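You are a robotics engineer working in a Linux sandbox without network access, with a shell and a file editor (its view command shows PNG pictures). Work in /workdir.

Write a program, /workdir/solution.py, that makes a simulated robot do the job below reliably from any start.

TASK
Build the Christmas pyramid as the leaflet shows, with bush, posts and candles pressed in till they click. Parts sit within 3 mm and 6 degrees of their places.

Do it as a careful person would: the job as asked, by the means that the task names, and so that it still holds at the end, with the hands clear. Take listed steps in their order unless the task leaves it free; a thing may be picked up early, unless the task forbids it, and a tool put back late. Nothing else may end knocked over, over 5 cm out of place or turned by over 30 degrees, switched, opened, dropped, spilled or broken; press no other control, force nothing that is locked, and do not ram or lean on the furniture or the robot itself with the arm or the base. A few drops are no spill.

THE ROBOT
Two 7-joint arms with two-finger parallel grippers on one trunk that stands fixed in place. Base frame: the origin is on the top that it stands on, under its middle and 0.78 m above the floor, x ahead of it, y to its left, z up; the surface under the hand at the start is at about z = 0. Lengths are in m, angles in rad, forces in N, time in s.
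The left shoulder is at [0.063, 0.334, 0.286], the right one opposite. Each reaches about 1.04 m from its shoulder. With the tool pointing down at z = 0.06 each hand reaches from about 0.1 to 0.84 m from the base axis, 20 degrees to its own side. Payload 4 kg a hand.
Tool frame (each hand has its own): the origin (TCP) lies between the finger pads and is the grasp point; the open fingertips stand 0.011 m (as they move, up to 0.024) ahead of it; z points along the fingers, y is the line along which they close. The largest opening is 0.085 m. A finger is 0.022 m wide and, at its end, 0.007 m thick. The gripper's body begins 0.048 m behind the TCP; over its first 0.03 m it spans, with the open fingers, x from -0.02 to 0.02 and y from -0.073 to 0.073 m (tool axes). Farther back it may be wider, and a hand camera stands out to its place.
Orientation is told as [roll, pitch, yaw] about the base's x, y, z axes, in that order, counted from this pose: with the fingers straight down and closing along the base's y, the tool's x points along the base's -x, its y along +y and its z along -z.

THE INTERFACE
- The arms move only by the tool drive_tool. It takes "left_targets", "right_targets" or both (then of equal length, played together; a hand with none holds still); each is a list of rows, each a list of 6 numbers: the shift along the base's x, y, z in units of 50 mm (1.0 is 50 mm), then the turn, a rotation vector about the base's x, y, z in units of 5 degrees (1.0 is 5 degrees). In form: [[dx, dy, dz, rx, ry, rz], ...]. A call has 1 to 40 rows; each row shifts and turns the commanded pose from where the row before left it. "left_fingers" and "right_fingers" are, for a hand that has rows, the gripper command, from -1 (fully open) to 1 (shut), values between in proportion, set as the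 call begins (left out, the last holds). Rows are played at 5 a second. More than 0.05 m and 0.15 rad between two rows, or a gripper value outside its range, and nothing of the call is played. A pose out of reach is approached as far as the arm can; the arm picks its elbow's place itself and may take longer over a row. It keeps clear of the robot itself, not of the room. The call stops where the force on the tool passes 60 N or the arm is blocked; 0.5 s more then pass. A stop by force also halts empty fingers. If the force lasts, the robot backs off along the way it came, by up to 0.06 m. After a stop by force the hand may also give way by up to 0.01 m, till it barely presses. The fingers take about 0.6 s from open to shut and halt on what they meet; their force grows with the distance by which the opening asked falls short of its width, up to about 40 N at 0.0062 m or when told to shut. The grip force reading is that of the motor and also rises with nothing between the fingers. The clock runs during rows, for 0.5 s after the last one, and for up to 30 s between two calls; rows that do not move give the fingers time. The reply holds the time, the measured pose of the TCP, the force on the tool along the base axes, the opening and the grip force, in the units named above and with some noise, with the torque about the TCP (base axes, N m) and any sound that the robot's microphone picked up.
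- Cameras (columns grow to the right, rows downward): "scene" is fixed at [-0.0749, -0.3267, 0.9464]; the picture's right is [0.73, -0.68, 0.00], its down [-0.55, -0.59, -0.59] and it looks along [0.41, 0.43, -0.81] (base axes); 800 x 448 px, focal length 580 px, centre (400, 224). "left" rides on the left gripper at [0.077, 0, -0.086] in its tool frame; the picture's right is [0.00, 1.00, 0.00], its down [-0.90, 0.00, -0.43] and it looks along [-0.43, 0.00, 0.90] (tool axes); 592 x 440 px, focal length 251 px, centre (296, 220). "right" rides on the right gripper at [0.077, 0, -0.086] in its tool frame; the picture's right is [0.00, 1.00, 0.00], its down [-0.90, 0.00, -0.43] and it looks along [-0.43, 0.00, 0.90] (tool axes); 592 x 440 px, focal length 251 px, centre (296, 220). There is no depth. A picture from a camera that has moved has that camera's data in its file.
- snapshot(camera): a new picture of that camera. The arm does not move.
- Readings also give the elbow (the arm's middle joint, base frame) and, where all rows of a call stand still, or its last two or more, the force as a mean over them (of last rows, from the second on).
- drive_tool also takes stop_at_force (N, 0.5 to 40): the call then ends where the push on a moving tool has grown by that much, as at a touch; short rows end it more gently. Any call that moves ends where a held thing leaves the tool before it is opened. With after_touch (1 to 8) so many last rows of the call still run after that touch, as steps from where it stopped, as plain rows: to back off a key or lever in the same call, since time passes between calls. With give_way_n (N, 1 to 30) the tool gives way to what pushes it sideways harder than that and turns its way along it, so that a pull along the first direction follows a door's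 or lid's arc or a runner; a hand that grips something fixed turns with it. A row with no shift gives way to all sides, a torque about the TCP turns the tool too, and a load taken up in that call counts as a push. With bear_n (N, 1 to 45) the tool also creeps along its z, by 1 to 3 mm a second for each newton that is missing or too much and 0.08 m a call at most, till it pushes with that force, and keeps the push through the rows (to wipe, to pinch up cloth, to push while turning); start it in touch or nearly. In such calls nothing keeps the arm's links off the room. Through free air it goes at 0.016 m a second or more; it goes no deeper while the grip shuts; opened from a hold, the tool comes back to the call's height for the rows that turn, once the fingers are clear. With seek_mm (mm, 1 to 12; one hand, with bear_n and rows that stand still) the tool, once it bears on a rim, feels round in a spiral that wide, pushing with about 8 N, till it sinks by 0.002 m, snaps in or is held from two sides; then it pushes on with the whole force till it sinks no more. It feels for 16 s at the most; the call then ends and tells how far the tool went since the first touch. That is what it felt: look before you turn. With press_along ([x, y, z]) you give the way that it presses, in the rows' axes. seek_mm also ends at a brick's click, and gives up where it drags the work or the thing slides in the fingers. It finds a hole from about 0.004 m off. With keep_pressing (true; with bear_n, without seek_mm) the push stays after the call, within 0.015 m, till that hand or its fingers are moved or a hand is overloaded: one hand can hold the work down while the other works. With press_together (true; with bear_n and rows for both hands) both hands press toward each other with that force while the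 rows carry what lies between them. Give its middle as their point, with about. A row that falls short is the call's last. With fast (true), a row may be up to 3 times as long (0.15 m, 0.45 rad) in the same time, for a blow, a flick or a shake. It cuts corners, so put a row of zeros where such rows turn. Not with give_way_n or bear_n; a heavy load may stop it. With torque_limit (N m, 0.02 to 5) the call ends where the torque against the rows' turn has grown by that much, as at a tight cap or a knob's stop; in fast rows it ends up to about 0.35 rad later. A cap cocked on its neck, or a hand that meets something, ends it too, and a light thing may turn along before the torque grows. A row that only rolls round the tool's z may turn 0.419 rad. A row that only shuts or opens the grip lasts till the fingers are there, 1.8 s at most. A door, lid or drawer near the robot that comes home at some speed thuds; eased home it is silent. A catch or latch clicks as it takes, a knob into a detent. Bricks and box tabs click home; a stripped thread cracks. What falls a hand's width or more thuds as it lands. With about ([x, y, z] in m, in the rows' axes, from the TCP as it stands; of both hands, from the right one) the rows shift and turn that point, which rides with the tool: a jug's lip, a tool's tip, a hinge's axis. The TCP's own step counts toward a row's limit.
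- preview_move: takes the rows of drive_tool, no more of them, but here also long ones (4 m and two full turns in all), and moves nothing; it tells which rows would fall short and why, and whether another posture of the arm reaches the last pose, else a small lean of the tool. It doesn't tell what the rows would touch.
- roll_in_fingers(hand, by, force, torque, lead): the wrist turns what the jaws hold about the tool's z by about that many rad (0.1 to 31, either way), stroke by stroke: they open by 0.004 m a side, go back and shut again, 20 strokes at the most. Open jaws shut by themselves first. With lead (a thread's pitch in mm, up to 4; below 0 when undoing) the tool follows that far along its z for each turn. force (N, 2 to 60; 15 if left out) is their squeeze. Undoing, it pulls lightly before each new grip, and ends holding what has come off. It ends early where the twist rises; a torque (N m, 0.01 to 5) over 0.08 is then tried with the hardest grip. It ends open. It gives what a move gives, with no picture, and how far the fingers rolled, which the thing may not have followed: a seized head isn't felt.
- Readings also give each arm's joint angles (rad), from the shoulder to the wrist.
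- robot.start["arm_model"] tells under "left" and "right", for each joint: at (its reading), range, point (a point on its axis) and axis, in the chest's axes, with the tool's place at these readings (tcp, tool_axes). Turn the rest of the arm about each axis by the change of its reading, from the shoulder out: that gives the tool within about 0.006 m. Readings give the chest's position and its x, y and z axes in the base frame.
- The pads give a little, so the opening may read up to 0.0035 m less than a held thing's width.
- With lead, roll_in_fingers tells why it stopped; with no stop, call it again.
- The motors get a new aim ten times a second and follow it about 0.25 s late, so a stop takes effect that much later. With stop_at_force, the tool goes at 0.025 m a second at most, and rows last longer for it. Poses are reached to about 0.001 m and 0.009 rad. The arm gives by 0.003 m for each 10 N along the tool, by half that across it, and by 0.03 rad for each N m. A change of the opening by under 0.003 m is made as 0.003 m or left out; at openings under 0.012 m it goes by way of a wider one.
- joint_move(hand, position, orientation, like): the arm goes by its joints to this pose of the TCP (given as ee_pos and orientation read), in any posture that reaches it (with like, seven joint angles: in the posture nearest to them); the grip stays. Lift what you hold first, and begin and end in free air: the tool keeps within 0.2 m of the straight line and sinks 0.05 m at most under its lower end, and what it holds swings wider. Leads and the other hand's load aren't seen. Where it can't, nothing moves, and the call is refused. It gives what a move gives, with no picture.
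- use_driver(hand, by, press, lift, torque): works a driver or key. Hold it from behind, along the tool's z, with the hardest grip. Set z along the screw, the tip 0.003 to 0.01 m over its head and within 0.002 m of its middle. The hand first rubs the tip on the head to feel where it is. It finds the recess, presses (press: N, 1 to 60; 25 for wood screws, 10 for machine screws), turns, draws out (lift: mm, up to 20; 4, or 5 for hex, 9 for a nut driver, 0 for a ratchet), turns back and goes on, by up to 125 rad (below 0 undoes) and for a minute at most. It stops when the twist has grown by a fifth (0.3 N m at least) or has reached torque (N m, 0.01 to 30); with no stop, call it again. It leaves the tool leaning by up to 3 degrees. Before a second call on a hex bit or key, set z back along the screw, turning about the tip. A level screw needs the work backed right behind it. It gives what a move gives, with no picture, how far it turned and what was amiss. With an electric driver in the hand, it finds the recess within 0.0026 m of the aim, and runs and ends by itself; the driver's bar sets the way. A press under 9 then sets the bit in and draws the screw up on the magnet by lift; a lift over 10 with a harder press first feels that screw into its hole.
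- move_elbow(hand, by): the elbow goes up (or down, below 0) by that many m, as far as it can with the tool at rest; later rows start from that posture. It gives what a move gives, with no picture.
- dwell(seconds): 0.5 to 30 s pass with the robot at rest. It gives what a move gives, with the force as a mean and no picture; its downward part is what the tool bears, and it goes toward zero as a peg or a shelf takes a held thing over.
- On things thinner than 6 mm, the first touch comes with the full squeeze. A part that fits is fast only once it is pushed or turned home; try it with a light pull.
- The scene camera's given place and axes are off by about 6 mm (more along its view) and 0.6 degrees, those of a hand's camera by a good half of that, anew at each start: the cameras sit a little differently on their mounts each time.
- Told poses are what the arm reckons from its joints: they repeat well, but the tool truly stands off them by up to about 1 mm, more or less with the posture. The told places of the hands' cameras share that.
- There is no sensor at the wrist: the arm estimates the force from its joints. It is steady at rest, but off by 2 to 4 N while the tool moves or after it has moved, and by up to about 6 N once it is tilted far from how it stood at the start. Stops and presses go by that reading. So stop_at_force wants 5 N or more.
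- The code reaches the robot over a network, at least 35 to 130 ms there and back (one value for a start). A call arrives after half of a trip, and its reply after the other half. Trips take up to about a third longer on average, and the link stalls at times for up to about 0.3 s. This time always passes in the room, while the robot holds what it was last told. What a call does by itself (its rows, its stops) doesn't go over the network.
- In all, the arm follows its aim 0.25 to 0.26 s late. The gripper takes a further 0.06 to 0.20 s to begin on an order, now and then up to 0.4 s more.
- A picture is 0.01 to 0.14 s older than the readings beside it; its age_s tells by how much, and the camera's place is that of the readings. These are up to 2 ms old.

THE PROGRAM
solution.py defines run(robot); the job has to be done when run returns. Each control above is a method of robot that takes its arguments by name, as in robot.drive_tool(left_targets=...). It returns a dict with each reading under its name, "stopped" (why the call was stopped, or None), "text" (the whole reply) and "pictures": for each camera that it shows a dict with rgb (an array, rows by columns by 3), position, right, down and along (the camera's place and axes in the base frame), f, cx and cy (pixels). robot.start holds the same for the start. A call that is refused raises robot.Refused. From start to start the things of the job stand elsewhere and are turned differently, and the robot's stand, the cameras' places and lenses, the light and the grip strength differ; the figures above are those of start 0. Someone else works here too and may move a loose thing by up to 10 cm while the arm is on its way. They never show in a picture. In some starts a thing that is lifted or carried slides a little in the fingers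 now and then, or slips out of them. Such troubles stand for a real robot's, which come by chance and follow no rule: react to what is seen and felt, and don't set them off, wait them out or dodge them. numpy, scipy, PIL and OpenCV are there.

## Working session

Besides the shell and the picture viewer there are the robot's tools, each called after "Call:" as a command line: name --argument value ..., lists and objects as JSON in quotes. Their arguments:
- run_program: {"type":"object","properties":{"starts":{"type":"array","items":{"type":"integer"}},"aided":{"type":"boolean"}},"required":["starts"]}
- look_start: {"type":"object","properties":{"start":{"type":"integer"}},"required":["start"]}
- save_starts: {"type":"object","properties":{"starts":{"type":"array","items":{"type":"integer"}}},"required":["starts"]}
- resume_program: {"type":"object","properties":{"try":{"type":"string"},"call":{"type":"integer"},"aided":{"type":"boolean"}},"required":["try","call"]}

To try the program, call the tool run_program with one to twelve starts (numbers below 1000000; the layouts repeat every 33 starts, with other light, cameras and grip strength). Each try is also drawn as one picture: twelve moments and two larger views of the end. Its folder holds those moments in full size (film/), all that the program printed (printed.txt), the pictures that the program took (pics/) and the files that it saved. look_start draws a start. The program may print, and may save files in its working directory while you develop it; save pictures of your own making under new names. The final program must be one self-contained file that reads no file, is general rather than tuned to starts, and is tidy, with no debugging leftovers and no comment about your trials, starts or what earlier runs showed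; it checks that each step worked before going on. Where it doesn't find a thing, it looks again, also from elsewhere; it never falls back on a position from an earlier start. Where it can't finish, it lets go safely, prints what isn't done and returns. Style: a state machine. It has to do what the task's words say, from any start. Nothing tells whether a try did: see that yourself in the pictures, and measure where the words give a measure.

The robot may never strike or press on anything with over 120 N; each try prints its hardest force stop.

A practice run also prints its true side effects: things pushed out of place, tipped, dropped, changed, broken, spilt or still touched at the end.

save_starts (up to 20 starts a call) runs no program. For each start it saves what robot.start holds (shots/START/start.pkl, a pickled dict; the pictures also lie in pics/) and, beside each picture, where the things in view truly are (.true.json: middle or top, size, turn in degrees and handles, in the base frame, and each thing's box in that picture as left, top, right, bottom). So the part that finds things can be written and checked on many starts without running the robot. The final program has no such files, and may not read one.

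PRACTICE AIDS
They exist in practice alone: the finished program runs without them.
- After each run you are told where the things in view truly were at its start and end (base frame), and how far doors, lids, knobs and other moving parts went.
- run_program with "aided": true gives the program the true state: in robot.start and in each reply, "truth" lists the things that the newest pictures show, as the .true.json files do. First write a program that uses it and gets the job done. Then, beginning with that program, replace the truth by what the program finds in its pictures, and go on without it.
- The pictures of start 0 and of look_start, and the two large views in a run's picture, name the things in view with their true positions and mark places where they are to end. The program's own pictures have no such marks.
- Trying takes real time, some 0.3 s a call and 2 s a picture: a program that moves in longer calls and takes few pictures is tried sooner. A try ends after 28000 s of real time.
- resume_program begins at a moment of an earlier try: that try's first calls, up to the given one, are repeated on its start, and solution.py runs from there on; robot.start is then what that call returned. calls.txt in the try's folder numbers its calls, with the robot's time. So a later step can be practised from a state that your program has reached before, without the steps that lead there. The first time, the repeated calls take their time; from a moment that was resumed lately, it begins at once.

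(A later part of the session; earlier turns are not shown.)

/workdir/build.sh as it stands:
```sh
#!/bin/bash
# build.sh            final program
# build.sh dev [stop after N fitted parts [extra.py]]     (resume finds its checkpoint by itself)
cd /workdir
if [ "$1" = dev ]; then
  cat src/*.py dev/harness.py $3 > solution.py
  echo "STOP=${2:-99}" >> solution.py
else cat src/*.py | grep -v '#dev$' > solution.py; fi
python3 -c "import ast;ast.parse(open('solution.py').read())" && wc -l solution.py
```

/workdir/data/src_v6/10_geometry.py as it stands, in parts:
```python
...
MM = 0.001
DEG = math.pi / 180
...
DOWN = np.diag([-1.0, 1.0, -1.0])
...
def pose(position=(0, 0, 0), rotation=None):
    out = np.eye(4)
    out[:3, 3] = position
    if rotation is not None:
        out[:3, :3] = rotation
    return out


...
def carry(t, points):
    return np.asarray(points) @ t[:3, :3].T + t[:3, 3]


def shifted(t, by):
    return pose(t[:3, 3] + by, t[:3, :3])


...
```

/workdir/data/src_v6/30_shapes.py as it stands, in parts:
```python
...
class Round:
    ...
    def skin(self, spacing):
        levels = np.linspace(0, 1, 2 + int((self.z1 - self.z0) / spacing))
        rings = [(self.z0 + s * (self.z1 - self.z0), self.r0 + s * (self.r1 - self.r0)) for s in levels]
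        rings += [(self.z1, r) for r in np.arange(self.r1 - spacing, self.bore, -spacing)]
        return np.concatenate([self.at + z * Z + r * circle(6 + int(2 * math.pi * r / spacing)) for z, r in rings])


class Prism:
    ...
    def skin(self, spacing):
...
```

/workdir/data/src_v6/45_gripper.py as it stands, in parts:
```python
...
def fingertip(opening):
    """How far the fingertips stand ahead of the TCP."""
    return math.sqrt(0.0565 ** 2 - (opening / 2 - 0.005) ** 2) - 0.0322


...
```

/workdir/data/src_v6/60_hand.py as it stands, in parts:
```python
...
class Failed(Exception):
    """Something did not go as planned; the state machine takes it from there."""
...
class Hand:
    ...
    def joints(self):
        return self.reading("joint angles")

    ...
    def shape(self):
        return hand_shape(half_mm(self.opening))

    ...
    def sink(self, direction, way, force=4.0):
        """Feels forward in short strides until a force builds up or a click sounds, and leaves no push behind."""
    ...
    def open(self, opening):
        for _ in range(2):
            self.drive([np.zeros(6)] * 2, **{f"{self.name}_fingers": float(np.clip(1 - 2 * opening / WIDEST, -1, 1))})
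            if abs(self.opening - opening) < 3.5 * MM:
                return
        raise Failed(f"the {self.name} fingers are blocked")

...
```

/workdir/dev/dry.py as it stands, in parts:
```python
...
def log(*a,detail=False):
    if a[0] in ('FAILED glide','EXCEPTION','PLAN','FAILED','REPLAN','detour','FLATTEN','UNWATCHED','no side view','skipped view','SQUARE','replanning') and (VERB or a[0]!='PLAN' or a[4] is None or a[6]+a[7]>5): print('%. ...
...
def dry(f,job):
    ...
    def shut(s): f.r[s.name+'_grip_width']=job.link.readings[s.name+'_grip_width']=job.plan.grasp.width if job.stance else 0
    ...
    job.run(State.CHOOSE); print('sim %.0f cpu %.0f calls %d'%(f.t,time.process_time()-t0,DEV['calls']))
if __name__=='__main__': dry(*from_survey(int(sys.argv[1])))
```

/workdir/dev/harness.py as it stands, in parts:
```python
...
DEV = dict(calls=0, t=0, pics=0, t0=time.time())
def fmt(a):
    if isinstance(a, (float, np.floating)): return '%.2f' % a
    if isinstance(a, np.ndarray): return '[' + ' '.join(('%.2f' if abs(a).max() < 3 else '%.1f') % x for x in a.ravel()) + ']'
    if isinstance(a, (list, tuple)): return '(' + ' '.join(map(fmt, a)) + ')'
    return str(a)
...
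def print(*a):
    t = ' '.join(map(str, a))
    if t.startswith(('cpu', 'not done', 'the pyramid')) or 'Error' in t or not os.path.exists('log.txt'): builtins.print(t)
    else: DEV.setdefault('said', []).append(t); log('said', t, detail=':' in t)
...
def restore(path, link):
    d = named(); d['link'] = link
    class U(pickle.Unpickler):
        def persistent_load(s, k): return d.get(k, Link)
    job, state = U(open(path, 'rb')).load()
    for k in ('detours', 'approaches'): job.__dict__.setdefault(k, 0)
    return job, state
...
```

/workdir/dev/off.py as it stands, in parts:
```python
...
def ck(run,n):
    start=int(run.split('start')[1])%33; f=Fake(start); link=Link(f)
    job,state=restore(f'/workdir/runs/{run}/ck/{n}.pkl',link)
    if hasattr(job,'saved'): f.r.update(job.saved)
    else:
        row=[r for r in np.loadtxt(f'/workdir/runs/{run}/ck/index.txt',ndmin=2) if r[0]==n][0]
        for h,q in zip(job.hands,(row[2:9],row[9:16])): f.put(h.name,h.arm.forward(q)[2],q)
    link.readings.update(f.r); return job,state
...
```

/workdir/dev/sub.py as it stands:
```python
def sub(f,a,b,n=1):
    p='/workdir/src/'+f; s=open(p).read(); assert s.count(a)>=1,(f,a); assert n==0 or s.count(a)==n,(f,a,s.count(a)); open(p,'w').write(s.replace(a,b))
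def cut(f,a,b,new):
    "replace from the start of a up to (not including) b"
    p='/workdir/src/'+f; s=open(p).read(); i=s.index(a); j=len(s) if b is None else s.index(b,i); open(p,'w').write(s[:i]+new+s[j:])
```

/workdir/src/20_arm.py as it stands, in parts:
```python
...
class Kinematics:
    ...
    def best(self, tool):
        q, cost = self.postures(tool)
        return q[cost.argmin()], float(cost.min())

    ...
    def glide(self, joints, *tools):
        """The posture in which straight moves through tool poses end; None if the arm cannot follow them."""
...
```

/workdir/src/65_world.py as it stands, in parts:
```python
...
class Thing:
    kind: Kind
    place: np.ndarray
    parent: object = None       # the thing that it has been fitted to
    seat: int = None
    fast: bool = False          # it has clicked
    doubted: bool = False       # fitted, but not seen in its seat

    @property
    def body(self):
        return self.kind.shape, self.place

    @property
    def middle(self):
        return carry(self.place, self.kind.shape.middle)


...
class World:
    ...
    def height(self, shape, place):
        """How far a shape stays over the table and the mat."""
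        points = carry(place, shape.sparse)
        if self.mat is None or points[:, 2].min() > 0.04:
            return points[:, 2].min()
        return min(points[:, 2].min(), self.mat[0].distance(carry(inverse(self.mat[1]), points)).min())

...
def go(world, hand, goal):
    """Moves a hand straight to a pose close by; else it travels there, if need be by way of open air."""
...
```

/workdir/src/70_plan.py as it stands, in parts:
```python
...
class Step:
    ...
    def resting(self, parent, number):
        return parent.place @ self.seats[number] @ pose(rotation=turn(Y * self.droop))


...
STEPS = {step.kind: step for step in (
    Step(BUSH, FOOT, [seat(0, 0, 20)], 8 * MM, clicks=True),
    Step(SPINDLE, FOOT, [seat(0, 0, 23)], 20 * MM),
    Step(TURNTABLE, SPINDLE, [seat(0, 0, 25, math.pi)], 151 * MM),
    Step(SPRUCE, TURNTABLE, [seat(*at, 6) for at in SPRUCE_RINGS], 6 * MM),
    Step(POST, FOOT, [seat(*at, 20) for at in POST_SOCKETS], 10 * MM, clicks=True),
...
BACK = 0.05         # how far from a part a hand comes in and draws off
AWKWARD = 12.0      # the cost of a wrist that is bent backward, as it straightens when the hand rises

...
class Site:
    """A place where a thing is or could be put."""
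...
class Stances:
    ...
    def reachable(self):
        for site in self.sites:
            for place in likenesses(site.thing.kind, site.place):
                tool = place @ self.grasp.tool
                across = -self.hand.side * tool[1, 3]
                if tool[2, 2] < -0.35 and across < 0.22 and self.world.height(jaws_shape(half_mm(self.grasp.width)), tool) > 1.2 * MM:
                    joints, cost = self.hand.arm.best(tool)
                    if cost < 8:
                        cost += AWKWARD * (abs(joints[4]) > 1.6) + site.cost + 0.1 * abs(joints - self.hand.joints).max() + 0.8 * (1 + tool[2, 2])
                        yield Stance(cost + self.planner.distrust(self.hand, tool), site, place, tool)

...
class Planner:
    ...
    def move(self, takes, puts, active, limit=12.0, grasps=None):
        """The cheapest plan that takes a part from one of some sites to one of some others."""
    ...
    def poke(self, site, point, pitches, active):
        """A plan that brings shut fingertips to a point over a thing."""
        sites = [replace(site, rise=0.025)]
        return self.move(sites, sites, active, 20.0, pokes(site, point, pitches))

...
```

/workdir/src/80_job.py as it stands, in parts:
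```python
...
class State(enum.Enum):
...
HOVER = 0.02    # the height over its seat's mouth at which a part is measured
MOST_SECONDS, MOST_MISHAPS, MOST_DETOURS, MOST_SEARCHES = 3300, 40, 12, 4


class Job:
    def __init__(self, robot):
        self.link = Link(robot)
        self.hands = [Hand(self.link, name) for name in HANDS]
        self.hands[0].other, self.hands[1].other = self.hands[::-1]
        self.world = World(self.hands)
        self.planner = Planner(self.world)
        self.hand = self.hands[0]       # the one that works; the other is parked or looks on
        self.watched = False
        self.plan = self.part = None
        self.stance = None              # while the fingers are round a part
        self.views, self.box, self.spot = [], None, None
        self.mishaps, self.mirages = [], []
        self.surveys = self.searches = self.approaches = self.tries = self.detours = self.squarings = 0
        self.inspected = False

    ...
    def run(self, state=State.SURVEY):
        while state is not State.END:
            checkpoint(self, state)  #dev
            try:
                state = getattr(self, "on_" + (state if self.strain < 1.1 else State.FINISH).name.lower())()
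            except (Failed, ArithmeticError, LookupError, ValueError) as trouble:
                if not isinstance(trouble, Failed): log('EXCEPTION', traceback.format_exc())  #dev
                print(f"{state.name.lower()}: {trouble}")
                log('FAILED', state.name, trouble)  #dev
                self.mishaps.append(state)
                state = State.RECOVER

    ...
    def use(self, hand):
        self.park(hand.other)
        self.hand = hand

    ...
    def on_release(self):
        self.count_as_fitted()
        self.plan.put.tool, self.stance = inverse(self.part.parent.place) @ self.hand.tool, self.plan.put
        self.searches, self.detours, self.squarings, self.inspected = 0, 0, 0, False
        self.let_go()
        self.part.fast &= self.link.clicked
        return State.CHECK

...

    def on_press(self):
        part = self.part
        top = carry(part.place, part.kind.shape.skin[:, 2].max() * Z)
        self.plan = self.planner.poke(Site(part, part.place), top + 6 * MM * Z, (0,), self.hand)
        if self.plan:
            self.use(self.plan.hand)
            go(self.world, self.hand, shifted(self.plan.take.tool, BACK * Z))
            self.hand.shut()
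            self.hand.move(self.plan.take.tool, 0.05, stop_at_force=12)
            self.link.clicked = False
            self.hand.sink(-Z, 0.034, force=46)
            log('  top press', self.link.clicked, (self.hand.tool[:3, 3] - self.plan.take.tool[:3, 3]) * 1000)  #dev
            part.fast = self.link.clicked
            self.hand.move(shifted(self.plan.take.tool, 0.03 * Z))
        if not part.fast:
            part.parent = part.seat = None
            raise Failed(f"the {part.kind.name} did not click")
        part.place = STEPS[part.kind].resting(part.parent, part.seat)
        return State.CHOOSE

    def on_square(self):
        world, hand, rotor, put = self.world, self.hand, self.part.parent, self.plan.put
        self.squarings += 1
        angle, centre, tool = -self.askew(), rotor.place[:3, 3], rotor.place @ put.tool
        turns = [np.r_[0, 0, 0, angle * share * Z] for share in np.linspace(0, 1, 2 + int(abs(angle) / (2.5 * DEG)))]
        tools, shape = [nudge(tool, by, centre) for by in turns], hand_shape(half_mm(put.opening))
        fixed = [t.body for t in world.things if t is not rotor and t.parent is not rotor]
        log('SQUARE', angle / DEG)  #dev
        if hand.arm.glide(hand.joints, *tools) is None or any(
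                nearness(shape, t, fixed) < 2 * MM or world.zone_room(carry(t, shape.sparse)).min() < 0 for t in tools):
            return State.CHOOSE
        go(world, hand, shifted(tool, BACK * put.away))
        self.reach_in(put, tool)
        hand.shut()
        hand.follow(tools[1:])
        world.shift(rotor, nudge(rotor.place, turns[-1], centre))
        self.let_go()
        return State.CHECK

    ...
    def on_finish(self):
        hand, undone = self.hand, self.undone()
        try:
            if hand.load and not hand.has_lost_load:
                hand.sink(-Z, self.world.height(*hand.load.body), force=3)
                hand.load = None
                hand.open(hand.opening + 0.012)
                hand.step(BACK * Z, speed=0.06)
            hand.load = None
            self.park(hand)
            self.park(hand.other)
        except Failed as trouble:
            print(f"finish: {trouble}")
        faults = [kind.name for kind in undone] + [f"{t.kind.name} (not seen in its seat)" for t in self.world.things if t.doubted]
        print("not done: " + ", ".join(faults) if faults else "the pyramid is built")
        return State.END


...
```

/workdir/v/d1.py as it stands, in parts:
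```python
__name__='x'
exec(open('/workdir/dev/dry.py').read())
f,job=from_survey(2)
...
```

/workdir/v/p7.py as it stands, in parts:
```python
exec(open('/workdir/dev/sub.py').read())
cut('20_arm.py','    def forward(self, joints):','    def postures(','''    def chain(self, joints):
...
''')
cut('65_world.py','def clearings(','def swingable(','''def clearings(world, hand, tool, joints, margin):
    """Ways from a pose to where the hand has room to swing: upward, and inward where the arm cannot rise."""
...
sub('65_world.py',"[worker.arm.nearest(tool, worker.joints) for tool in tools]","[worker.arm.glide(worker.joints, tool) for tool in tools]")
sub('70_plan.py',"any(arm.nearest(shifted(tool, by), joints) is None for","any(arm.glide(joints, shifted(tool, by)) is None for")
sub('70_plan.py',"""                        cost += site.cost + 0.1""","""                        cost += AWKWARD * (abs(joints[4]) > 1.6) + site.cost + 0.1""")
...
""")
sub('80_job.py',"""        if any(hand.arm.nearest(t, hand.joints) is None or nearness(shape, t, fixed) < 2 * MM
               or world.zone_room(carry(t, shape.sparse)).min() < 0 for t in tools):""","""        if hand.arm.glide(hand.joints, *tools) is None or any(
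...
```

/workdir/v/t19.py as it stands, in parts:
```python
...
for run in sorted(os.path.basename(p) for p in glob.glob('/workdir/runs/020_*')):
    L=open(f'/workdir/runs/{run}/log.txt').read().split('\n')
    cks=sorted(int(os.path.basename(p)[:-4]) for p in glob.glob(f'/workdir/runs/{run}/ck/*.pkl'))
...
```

```bash
cd /workdir && cat > v/p8.py <<'E'
exec(open('/workdir/dev/sub.py').read())
sub('80_job.py',"except (Failed, ArithmeticError, LookupError, ValueError) as trouble:","except TROUBLES as trouble:")
sub('80_job.py',"        except Failed as trouble:\n            print(f\"finish","        except TROUBLES as trouble:\n            print(f\"finish")
sub('80_job.py',"MOST_SECONDS, MOST_MISHAPS, MOST_DETOURS, MOST_SEARCHES = 3300, 40, 12, 4\n","MOST_SECONDS, MOST_MISHAPS, MOST_DETOURS, MOST_SEARCHES = 3300, 40, 12, 4\nTROUBLES = (Failed, ArithmeticError, LookupError, ValueError)   # the latter from pictures that show too little\n")
sub('80_job.py',"        self.part.fast &= self.link.clicked\n","        self.part.fast = STEPS[self.part.kind].clicks and self.link.clicked\n")
cut('80_job.py',"    def on_press(self):","    def on_square(",'''    def on_press(self):
        part, self.link.clicked = self.part, False
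        rest, top = STEPS[part.kind].resting(part.parent, part.seat), part.kind.shape.skin[:, 2].max() * Z
        self.plan = self.planner.poke(Site(part, part.place), carry(part.place, top) + 6 * MM * Z, (0,), self.hand)
        proud = 0.0
        if self.plan:
            hand, over = self.plan.hand, self.plan.take.tool
            self.use(hand)
            go(self.world, hand, shifted(over, BACK * Z))
            hand.shut()
            hand.move(over, 0.05, stop_at_force=12)
            hand.sink(-Z, 0.034, force=46)
            proud = (carry(hand.tool, fingertip(0) * Z) - carry(rest, top))[2]
            hand.move(shifted(over, 0.03 * Z))
            log('  top press', self.link.clicked, proud * 1000)  #dev
        if not self.link.clicked:
            if part.doubted or proud > 3 * MM:
                part.parent = part.seat = None
                raise Failed(f"the {part.kind.name} is not down in its seat")
            self.unheard.append(part)
        part.place, part.fast, part.doubted = rest, True, False
        return State.CHOOSE

''')
sub('80_job.py',"        self.mishaps, self.mirages = [], []\n","        self.mishaps, self.mirages = [], []\n        self.unheard = []               # parts that are down in their seats, but were not heard to click\n")
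sub('80_job.py',"""        faults = [kind.name for kind in undone] + [f"{t.kind.name} (not seen in its seat)" for t in self.world.things if t.doubted]
""","""        faults = [kind.name for kind in undone] + [f"{t.kind.name} (no click heard)" for t in self.unheard]
        faults += [f"{t.kind.name} (not seen in its seat)" for t in self.world.things if t.doubted]
""")
sub('65_world.py',"    fast: bool = False          # it has clicked\n","    fast: bool = False          # it has been pressed home\n")
E
python3 v/p8.py && sed -i "s/for k in ('detours', 'approaches'): job.__dict__.setdefault(k, 0)/for k in ('detours', 'approaches'): job.__dict__.setdefault(k, 0)\n    job.__dict__.setdefault('unheard', [])/" dev/harness.py && ./build.sh dev && cat > dev/dryall.py <<'E'
# python3 dev/dryall.py run [run...]: dry run from the first CHOOSE checkpoint of each run
import sys; runs=[a for a in sys.argv[1:] if a!='-v']; sys.argv=[a for a in sys.argv if a=='-v' or a is sys.argv[0]]
exec(open('/workdir/dev/dry.py').read().replace("if __name__=='__main__'","if 0"))
for run in runs:
    run,_,n=run.partition(':')
    if not n: n=[l for l in open(f'/workdir/runs/{run}/log.txt') if '-- CHOOSE' in l][0].split('/')[0]
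    job,st=ck(run,int(n)); f=job.link.robot; builtins.print('==',run,n,flush=True); DEV['calls']=0
    for t in job.world.things:
        if not t.parent: t.place=shifted(t.place,max(0,-job.world.height(*t.body))*Z)
    dry(f,job); sys.stdout.flush()
E
(timeout 550 python3 dev/dryall.py 022_start62 022_start46 022_start39 022_start65 022_start52 022_start59 > v/d1.txt 2>&1 &) ; timeout 550 python3 dev/dryall.py 022_start49 022_start44 022_start41 022_start60 022_start57 022_start34 > v/d2.txt 2>&1; sleep 20; cat v/d1.txt v/d2.txt | uniq | cut -c1-170 | head -90
```

```text
2646 solution.py
== 022_start62 84
7 PLAN turntable right seat None cost 0.35 0.99 grasp (0 0 35 0 0 30) take (442 -223 44 0 0 -30) 30 put (424 -195 44 0 0 -38) 30
25 no side view the right hand has no clear way
52 PLAN vane left seat None cost 0.56 0.56 grasp (84 49 27 -95 6 -9) take (502 419 65 0 0 -113) 0 put (502 419 65 0 0 -113) 0
53 FLATTEN left (502 419 115 0 0 -113) [566.6 471.4 7.0 94.5 -8.0 -119.6] 
the pyramid is built
sim 848 cpu 54 calls 471
== 022_start46 90
62 PLAN turntable right seat None cost 0.36 0.93 grasp (0 0 35 0 0 90) take (442 -224 44 0 0 150) 30 put (204 -16 44 0 0 -128) 30
95 no side view the left hand has no clear way
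99 no side view the left hand has no clear way
116 PLAN vane left seat None cost 0.24 0.27 grasp (17 -16 32 -50 0 180) take (197 579 35 -18 -10 -14) 29 put (199 -162 45 -18 -11 -112) 29
the pyramid is built
sim 883 cpu 64 calls 486
== 022_start39 90
123 PLAN turntable right seat None cost 0.27 0.80 grasp (0 0 35 0 0 30) take (523 -421 42 -8 -2 -99) 30 put (203 41 44 0 0 -38) 30
135 no side view the left hand has no clear way
160 PLAN spruce right seat None cost 2.08 2.56 grasp (-21 0 -9 180 -70 180) take (261 -493 36 -15 -13 -69) 33 put (235 28 46 0 -13 158) 33
185 PLAN vane left seat None cost 0.54 0.58 grasp (-1 0 36 0 -40 0) take (214 369 33 -35 -24 -178) 18 put (307 188 43 -34 -23 -136) 24
the pyramid is built
sim 913 cpu 70 calls 500
== 022_start65 82
solution.py:2064: UserWarning: Gimbal lock detected. Setting third angle to zero since it is not possible to uniquely determine all angles.
  state = getattr(self, "on_" + (state if self.strain < 1.1 else State.FINISH).name.lower())()
192 PLAN turntable right seat 0 cost 3.69 1.47 grasp (8 13 34 0 50 60) take (258 -426 43 0 50 85) 36 put (353 -67 91 0 50 120) 36
216 PLAN spruce right seat None cost 0.98 2.88 grasp (20 0 21 0 90 0) take (547 -453 31 15 -6 -179) 30 put (426 -392 40 0 -7 67) 40
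221 PLAN beam left seat None cost 0.69 0.60 grasp (65 0 29 0 -12 180) take (116 -95 29 0 -12 97) 42 put (217 -20 38 0 -12 101) 42
the pyramid is built
sim 826 cpu 54 calls 484
== 022_start52 82
247 PLAN turntable right seat None cost 0.27 0.78 grasp (0 0 35 0 0 90) take (504 -455 44 0 0 -90) 30 put (204 44 44 0 0 -38) 30
255 no side view the left hand has no clear way
255 UNWATCHED 0.80
282 no side view the right hand has no clear way
289 PLAN vane left seat None cost 0.57 0.57 grasp (77 -40 31 -43 -20 152) take (498 325 47 0 0 68) 0 put (498 325 47 0 0 68) 0
290 FLATTEN left (498 325 97 0 0 68) [488.2 405.7 3.3 -46.5 5.4 -79.3] 
the pyramid is built
sim 824 cpu 48 calls 477
== 022_start59 85
== 022_start49 64
7 PLAN turntable right seat None cost 0.31 1.04 grasp (0 0 35 0 0 90) take (487 -229 44 0 0 -117) 30 put (419 -196 44 0 0 -158) 30
56 UNWATCHED 0.80
the pyramid is built
sim 810 cpu 56 calls 473
== 022_start44 85
60 PLAN turntable right seat None cost 0.28 0.75 grasp (0 0 35 0 0 30) take (486 -388 44 0 0 -55) 30 put (245 115 44 0 0 7) 30
78 no side view the left hand has no clear way
78 UNWATCHED 0.80
105 no side view the left hand has no clear way
125 PLAN vane left seat None cost 0.57 0.57 grasp (84 -49 12 84 39 4) take (454 366 65 0 0 -68) 0 put (454 366 65 0 0 -68) 0
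125 FLATTEN left (454 366 115 0 0 -67) [382.9 395.7 4.9 -85.5 -7.4 -28.6] 
127 no side view the right hand has no clear way
128 PLAN vane left seat None cost 0.27 0.21 grasp (17 -16 32 -50 0 180) take (229 426 35 -17 -10 -62) 29 put (239 169 45 -18 -11 -112) 29
the pyramid is built
sim 849 cpu 75 calls 494
== 022_start41 84
147 no side view the right hand has no clear way
151 no side view the right hand has no clear way
171 PLAN vane left seat None cost 0.14 0.25 grasp (35 -10 36 -30 0 180) take (499 387 36 -4 -4 -33) 44 put (195 -136 42 2 -11 -158) 44
174 PLAN vane left seat None cost 0.31 0.38 grasp (35 -10 36 -30 0 180) take (418 582 33 4 -9 -49) 44 put (195 -136 42 2 -11 -158) 44
the pyramid is built
sim 863 cpu 47 calls 494
== 022_start60 79
191 no side view the left hand has no clear way
197 FAILED glide right (151 -50 37 -8 5 116) [1.73 0.46 0.40 2.35 -0.06 0.34 -2.43]
198 no side view the left hand has no clear way
221 PLAN vane left seat None cost 1.03 1.03 grasp (84 -49 12 -81 62 -165) take (334 351 65 0 0 113) 0 put (334 351 65 0 0 113) 0
222 FLATTEN left (334 351 115 0 0 112) [376.7 415.5 4.8 -85.8 -7.5 -129.9] 
222 FAILED glide left (324 363 28 0 0 112) [-0.11 0.41 -0.04 2.39 0.04 0.34 1.21]
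the pyramid is built
sim 816 cpu 46 calls 453
== 022_start57 82
232 no side view the left hand has no clear way
249 no side view the left hand has no clear way
249 UNWATCHED 0.80
261 no side view the right hand has no clear way
the pyramid is built
sim 760 cpu 47 calls 442
== 022_start34 82
274 PLAN turntable right seat None cost 12.86 0.65 grasp (-7 -12 36 0 -42 60) take (513 -423 44 -5 -36 -30) 36 put (205 -262 45 0 -42 -98) 36
285 no side view the left hand has no clear way
285 UNWATCHED 0.80
310 PLAN vane left seat None cost 0.62 0.48 grasp (39 -10 36 -31 -10 -174) take (221 388 32 2 -21 -133) 44 put (459 246 40 2 -23 -158) 44
the pyramid is built
sim 804 cpu 42 calls 477
```

```bash
cd /workdir && for r in 39 52 44 34 57 60 41 59 65; do echo "== $r: noside $(grep -c 'no side view' runs/022_start$r/log.txt) unw $(grep -c UNWATCHED runs/022_start$r/log.txt) $(grep 'PLAN turntable' runs/022_start$r/log.txt | cut -d' ' -f4- | cut -c1-120)"; done; tail -3 v/d1.txt
```

```text
== 39: noside 2 unw 1 right seat 0 cost 1.51 1.19 grasp (-13 0 36 0 -42 0) take (510 -419 44 -2 -34 -8) 30 put (355 -68 92 0 -42 -60) 30
right seat 0 cost 1.52 1.27 grasp (-13 0 36 0 -42 0) take (508 -420 44 -2 -34 -8) 30 put (353 -69 91 0 -42 -60) 30
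== 52: noside 4 unw 1 right seat 0 cost 1.44 1.22 grasp (-13 0 36 0 -42 0) take (497 -443 44 0 -42 -60) 30 put (354 -68 93 0 -42 -60) 30
== 44: noside 0 unw 0 
== 34: noside 4 unw 1 right seat 0 cost 0.86 2.02 grasp (-7 -12 36 0 -42 60) take (513 -423 43 -5 -36 -30) 36 put (346 -80 92 0 -42 0) 36
== 57: noside 4 unw 1 right seat 0 cost 0.46 1.16 grasp (-13 0 36 0 -42 0) take (435 -402 44 0 -42 -180) 30 put (353 -68 93 0 -42 -60) 30
== 60: noside 5 unw 0 right seat 0 cost 1.32 1.66 grasp (9 15 32 0 58 60) take (231 -398 41 0 58 86) 30 put (351 -65 88 0 58 120) 30
== 41: noside 1 unw 1 left seat 0 cost 0.73 1.25 grasp (-13 0 36 0 -42 0) take (213 -144 46 0 -42 -125) 30 put (352 108 92 0 -42 60) 30
== 59: noside 0 unw 0 right seat None cost 0.32 0.99 grasp (0 0 35 0 0 30) take (470 -224 44 0 0 -111) 30 put (423 -196 44 0 0 -98) 30
right seat 0 cost 0.34 1.07 grasp (-7 -12 36 0 -42 60) take (437 -198 45 0 -42 172) 36 put (347 120 93 0 -42 0) 36
== 65: noside 0 unw 1 right seat 0 cost 3.70 1.45 grasp (8 13 34 0 50 60) take (258 -426 43 0 50 85) 36 put (353 -67 90 0 50 120) 36
341 FLATTEN left (411 542 116 0 0 -157) [398.7 618.0 4.6 -86.4 -8.6 -87.2] 
the pyramid is built
sim 820 cpu 52 calls 476
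```

```bash
cd /workdir && cat > v/t24.py <<'E'
exec(open('/workdir/dev/off.py').read())
job,st=ck('022_start62',118); H={h.name[0]:h for h in job.hands}
for tag,h,v in (('39 ok','r',(510,-419,44,-2,-34,-8)),('52 ok','r',(497,-443,44,0,-42,-60)),('34 ok','r',(513,-423,43,-5,-36,-30)),('62 bad','l',(435,-209,42,0,50,120)),('49 bad','r',(471,-224,42,0,58,153)),('65 ok','r',(258,-426,43,0,50,85)),('57 ok','r',(435,-402,44,0,-42,-180))):
    v=np.array(v,float); T=pose(v[:3]/1000,Rotation.from_euler('xyz',v[3:]*DEG).as_matrix()@DOWN); arm=H[h].arm; q,c=arm.best(T); r=q; seq=[]
    for z in np.arange(.03,.25,.03):
        r=arm.glide(r,shifted(T,z*Z))
        if r is None: seq.append(0); break
        seq.append(r[5])
    builtins.print(tag,fmt(q),'%.1f'%c,fmt(np.array(seq)))
E
python3 v/t24.py
```

```text
39 ok [-0.62 0.77 -0.60 2.40 2.55 0.65 0.75] 0.9 [0.53 0.40 0.26 0.00]
52 ok [0.20 0.78 0.00 2.22 1.74 0.70 0.21] 0.3 [0.68 0.68 0.70 0.73 0.77 0.82 0.87 0.93]
34 ok [-0.16 0.73 -0.30 2.32 2.14 0.71 0.47] 0.5 [0.63 0.56 0.50 0.49 0.51 0.55 0.60 0.66]
62 bad [1.25 0.98 0.48 1.95 -2.65 0.72 2.50] 1.0 [0.66 0.59 0.52 0.43 0.34 0.00]
49 bad [1.24 1.07 0.44 2.36 1.99 0.69 2.71] 0.8 [0.66 0.62 0.00]
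65 ok [0.21 0.97 -0.48 2.47 1.19 1.12 2.68] 1.2 [1.15 1.18 1.23 0.00]
57 ok [-0.12 1.05 0.00 1.31 0.08 1.51 0.09] 0.0 [1.57 1.62 1.68 1.74 1.81 1.88 1.95 0.00]
```

```bash
cd /workdir && cat > v/p9.py <<'E'
exec(open('/workdir/dev/sub.py').read())
sub('70_plan.py',"""                        cost += AWKWARD * (abs(joints[4]) > 1.6) + site.cost + 0.1""","""                        if abs(joints[4]) > 1.6 and self.hand.arm.glide(joints, shifted(tool, 0.22 * Z)) is None:
                            cost += AWKWARD
                        cost += site.cost + 0.1""")
sub('70_plan.py',"that is bent backward, as it straightens when","that is bent backward and would straighten as")
E
python3 v/p9.py && ./build.sh dev && (timeout 400 python3 dev/dryall.py 022_start34 022_start52 019_start18 > v/d1.txt 2>&1 &) ; timeout 400 python3 dev/dryall.py 019_start25 018_start3 019_start2 > v/d2.txt 2>&1; sleep 15; cat v/d1.txt v/d2.txt | uniq | grep -v "no side" | cut -c1-150 | head -50; rm -rf data/src_v7; cp -r src data/src_v7
```

```text
2648 solution.py
== 022_start34 82
9 UNWATCHED 0.80
42 PLAN vane left seat None cost 0.62 0.48 grasp (39 -10 36 -31 -10 -174) take (221 388 32 2 -21 -133) 44 put (459 246 40 2 -23 -158) 44
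the pyramid is built
sim 794 cpu 43 calls 463
== 022_start52 82
== 019_start25 83
5 PLAN turntable right seat None cost 0.27 0.81 grasp (0 0 35 0 0 90) take (533 -429 41 -6 -1 -93) 30 put (259 65 44 0 0 7) 30
15 UNWATCHED 0.80
31 UNWATCHED 0.80
45 PLAN vane right seat None cost 0.42 0.69 grasp (39 -10 36 -31 -10 -174) take (181 219 41 -1 -9 167) 44 put (414 -394 40 2 -23 -158) 44
48 PLAN vane left seat None cost 0.89 3.03 grasp (-19 0 -8 180 -55 180) take (313 439 32 58 32 159) 24 put (474 296 100 -17 -63 -84) 24
50 PLAN vane left seat None cost 0.55 3.15 grasp (-19 0 -8 180 -55 180) take (229 405 35 47 43 97) 24 put (474 296 100 -17 -63 -84) 24
the pyramid is built
sim 933 cpu 52 calls 514
== 018_start3 81
Traceback (most recent call last):
  File "/workdir/dev/dryall.py", line 10, in <module>
    dry(f,job); sys.stdout.flush()
    ~~~^^^^^^^
  File "<string>", line 53, in dry
  File "solution.py", line 2066, in run
    state = getattr(self, "on_" + (state if self.strain < 1.1 else State.FINISH).name.lower())()
  File "solution.py", line 2305, in on_choose
    self.plan = self.planner.next_move(in_the_way[:1] or loose, self.hand)
                ~~~~~~~~~~~~~~~~~~~~~~^^^^^^^^^^^^^^^^^^^^^^^^^^^^^^^^^^^^
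  File "solution.py", line 1809, in next_move
    return self.move(takes, self.seats(things[0]), active) or next(filter(None, detours), None)
           ~~~~~~~~~^^^^^^^^^^^^^^^^^^^^^^^^^^^^^^^^^^^^^^
  File "solution.py", line 1740, in move
    (take if not take.best and (put.best or take.bound <= put.bound) else put).advance()
    ~~~~~~~~~~~~~~~~~~~~~~~~~~~~~~~~~~~~~~~~~~~~~~~~~~~~~~~~~~~~~~~~~~~~~~~~~~~~~~~~~~^^
  File "solution.py", line 1627, in advance
    choice = min(self.ways_in(stance), key=lambda way: way[0], default=None)
  File "solution.py", line 1666, in ways_in
    least = self.room(stance, self.grasp.width, [s * Z for s in (0, rise, *np.arange(0.012, rise, 0.025), rise + 0.03)])
  File "solution.py", line 1654, in room
    least = min(least, self.world.clearance(shape, tool, self.hand.other.parked_links, stance.site.thing))
                                                         ^^^^^^^^^^^^^^^
AttributeError: 'Hand' object has no attribute 'other'
```

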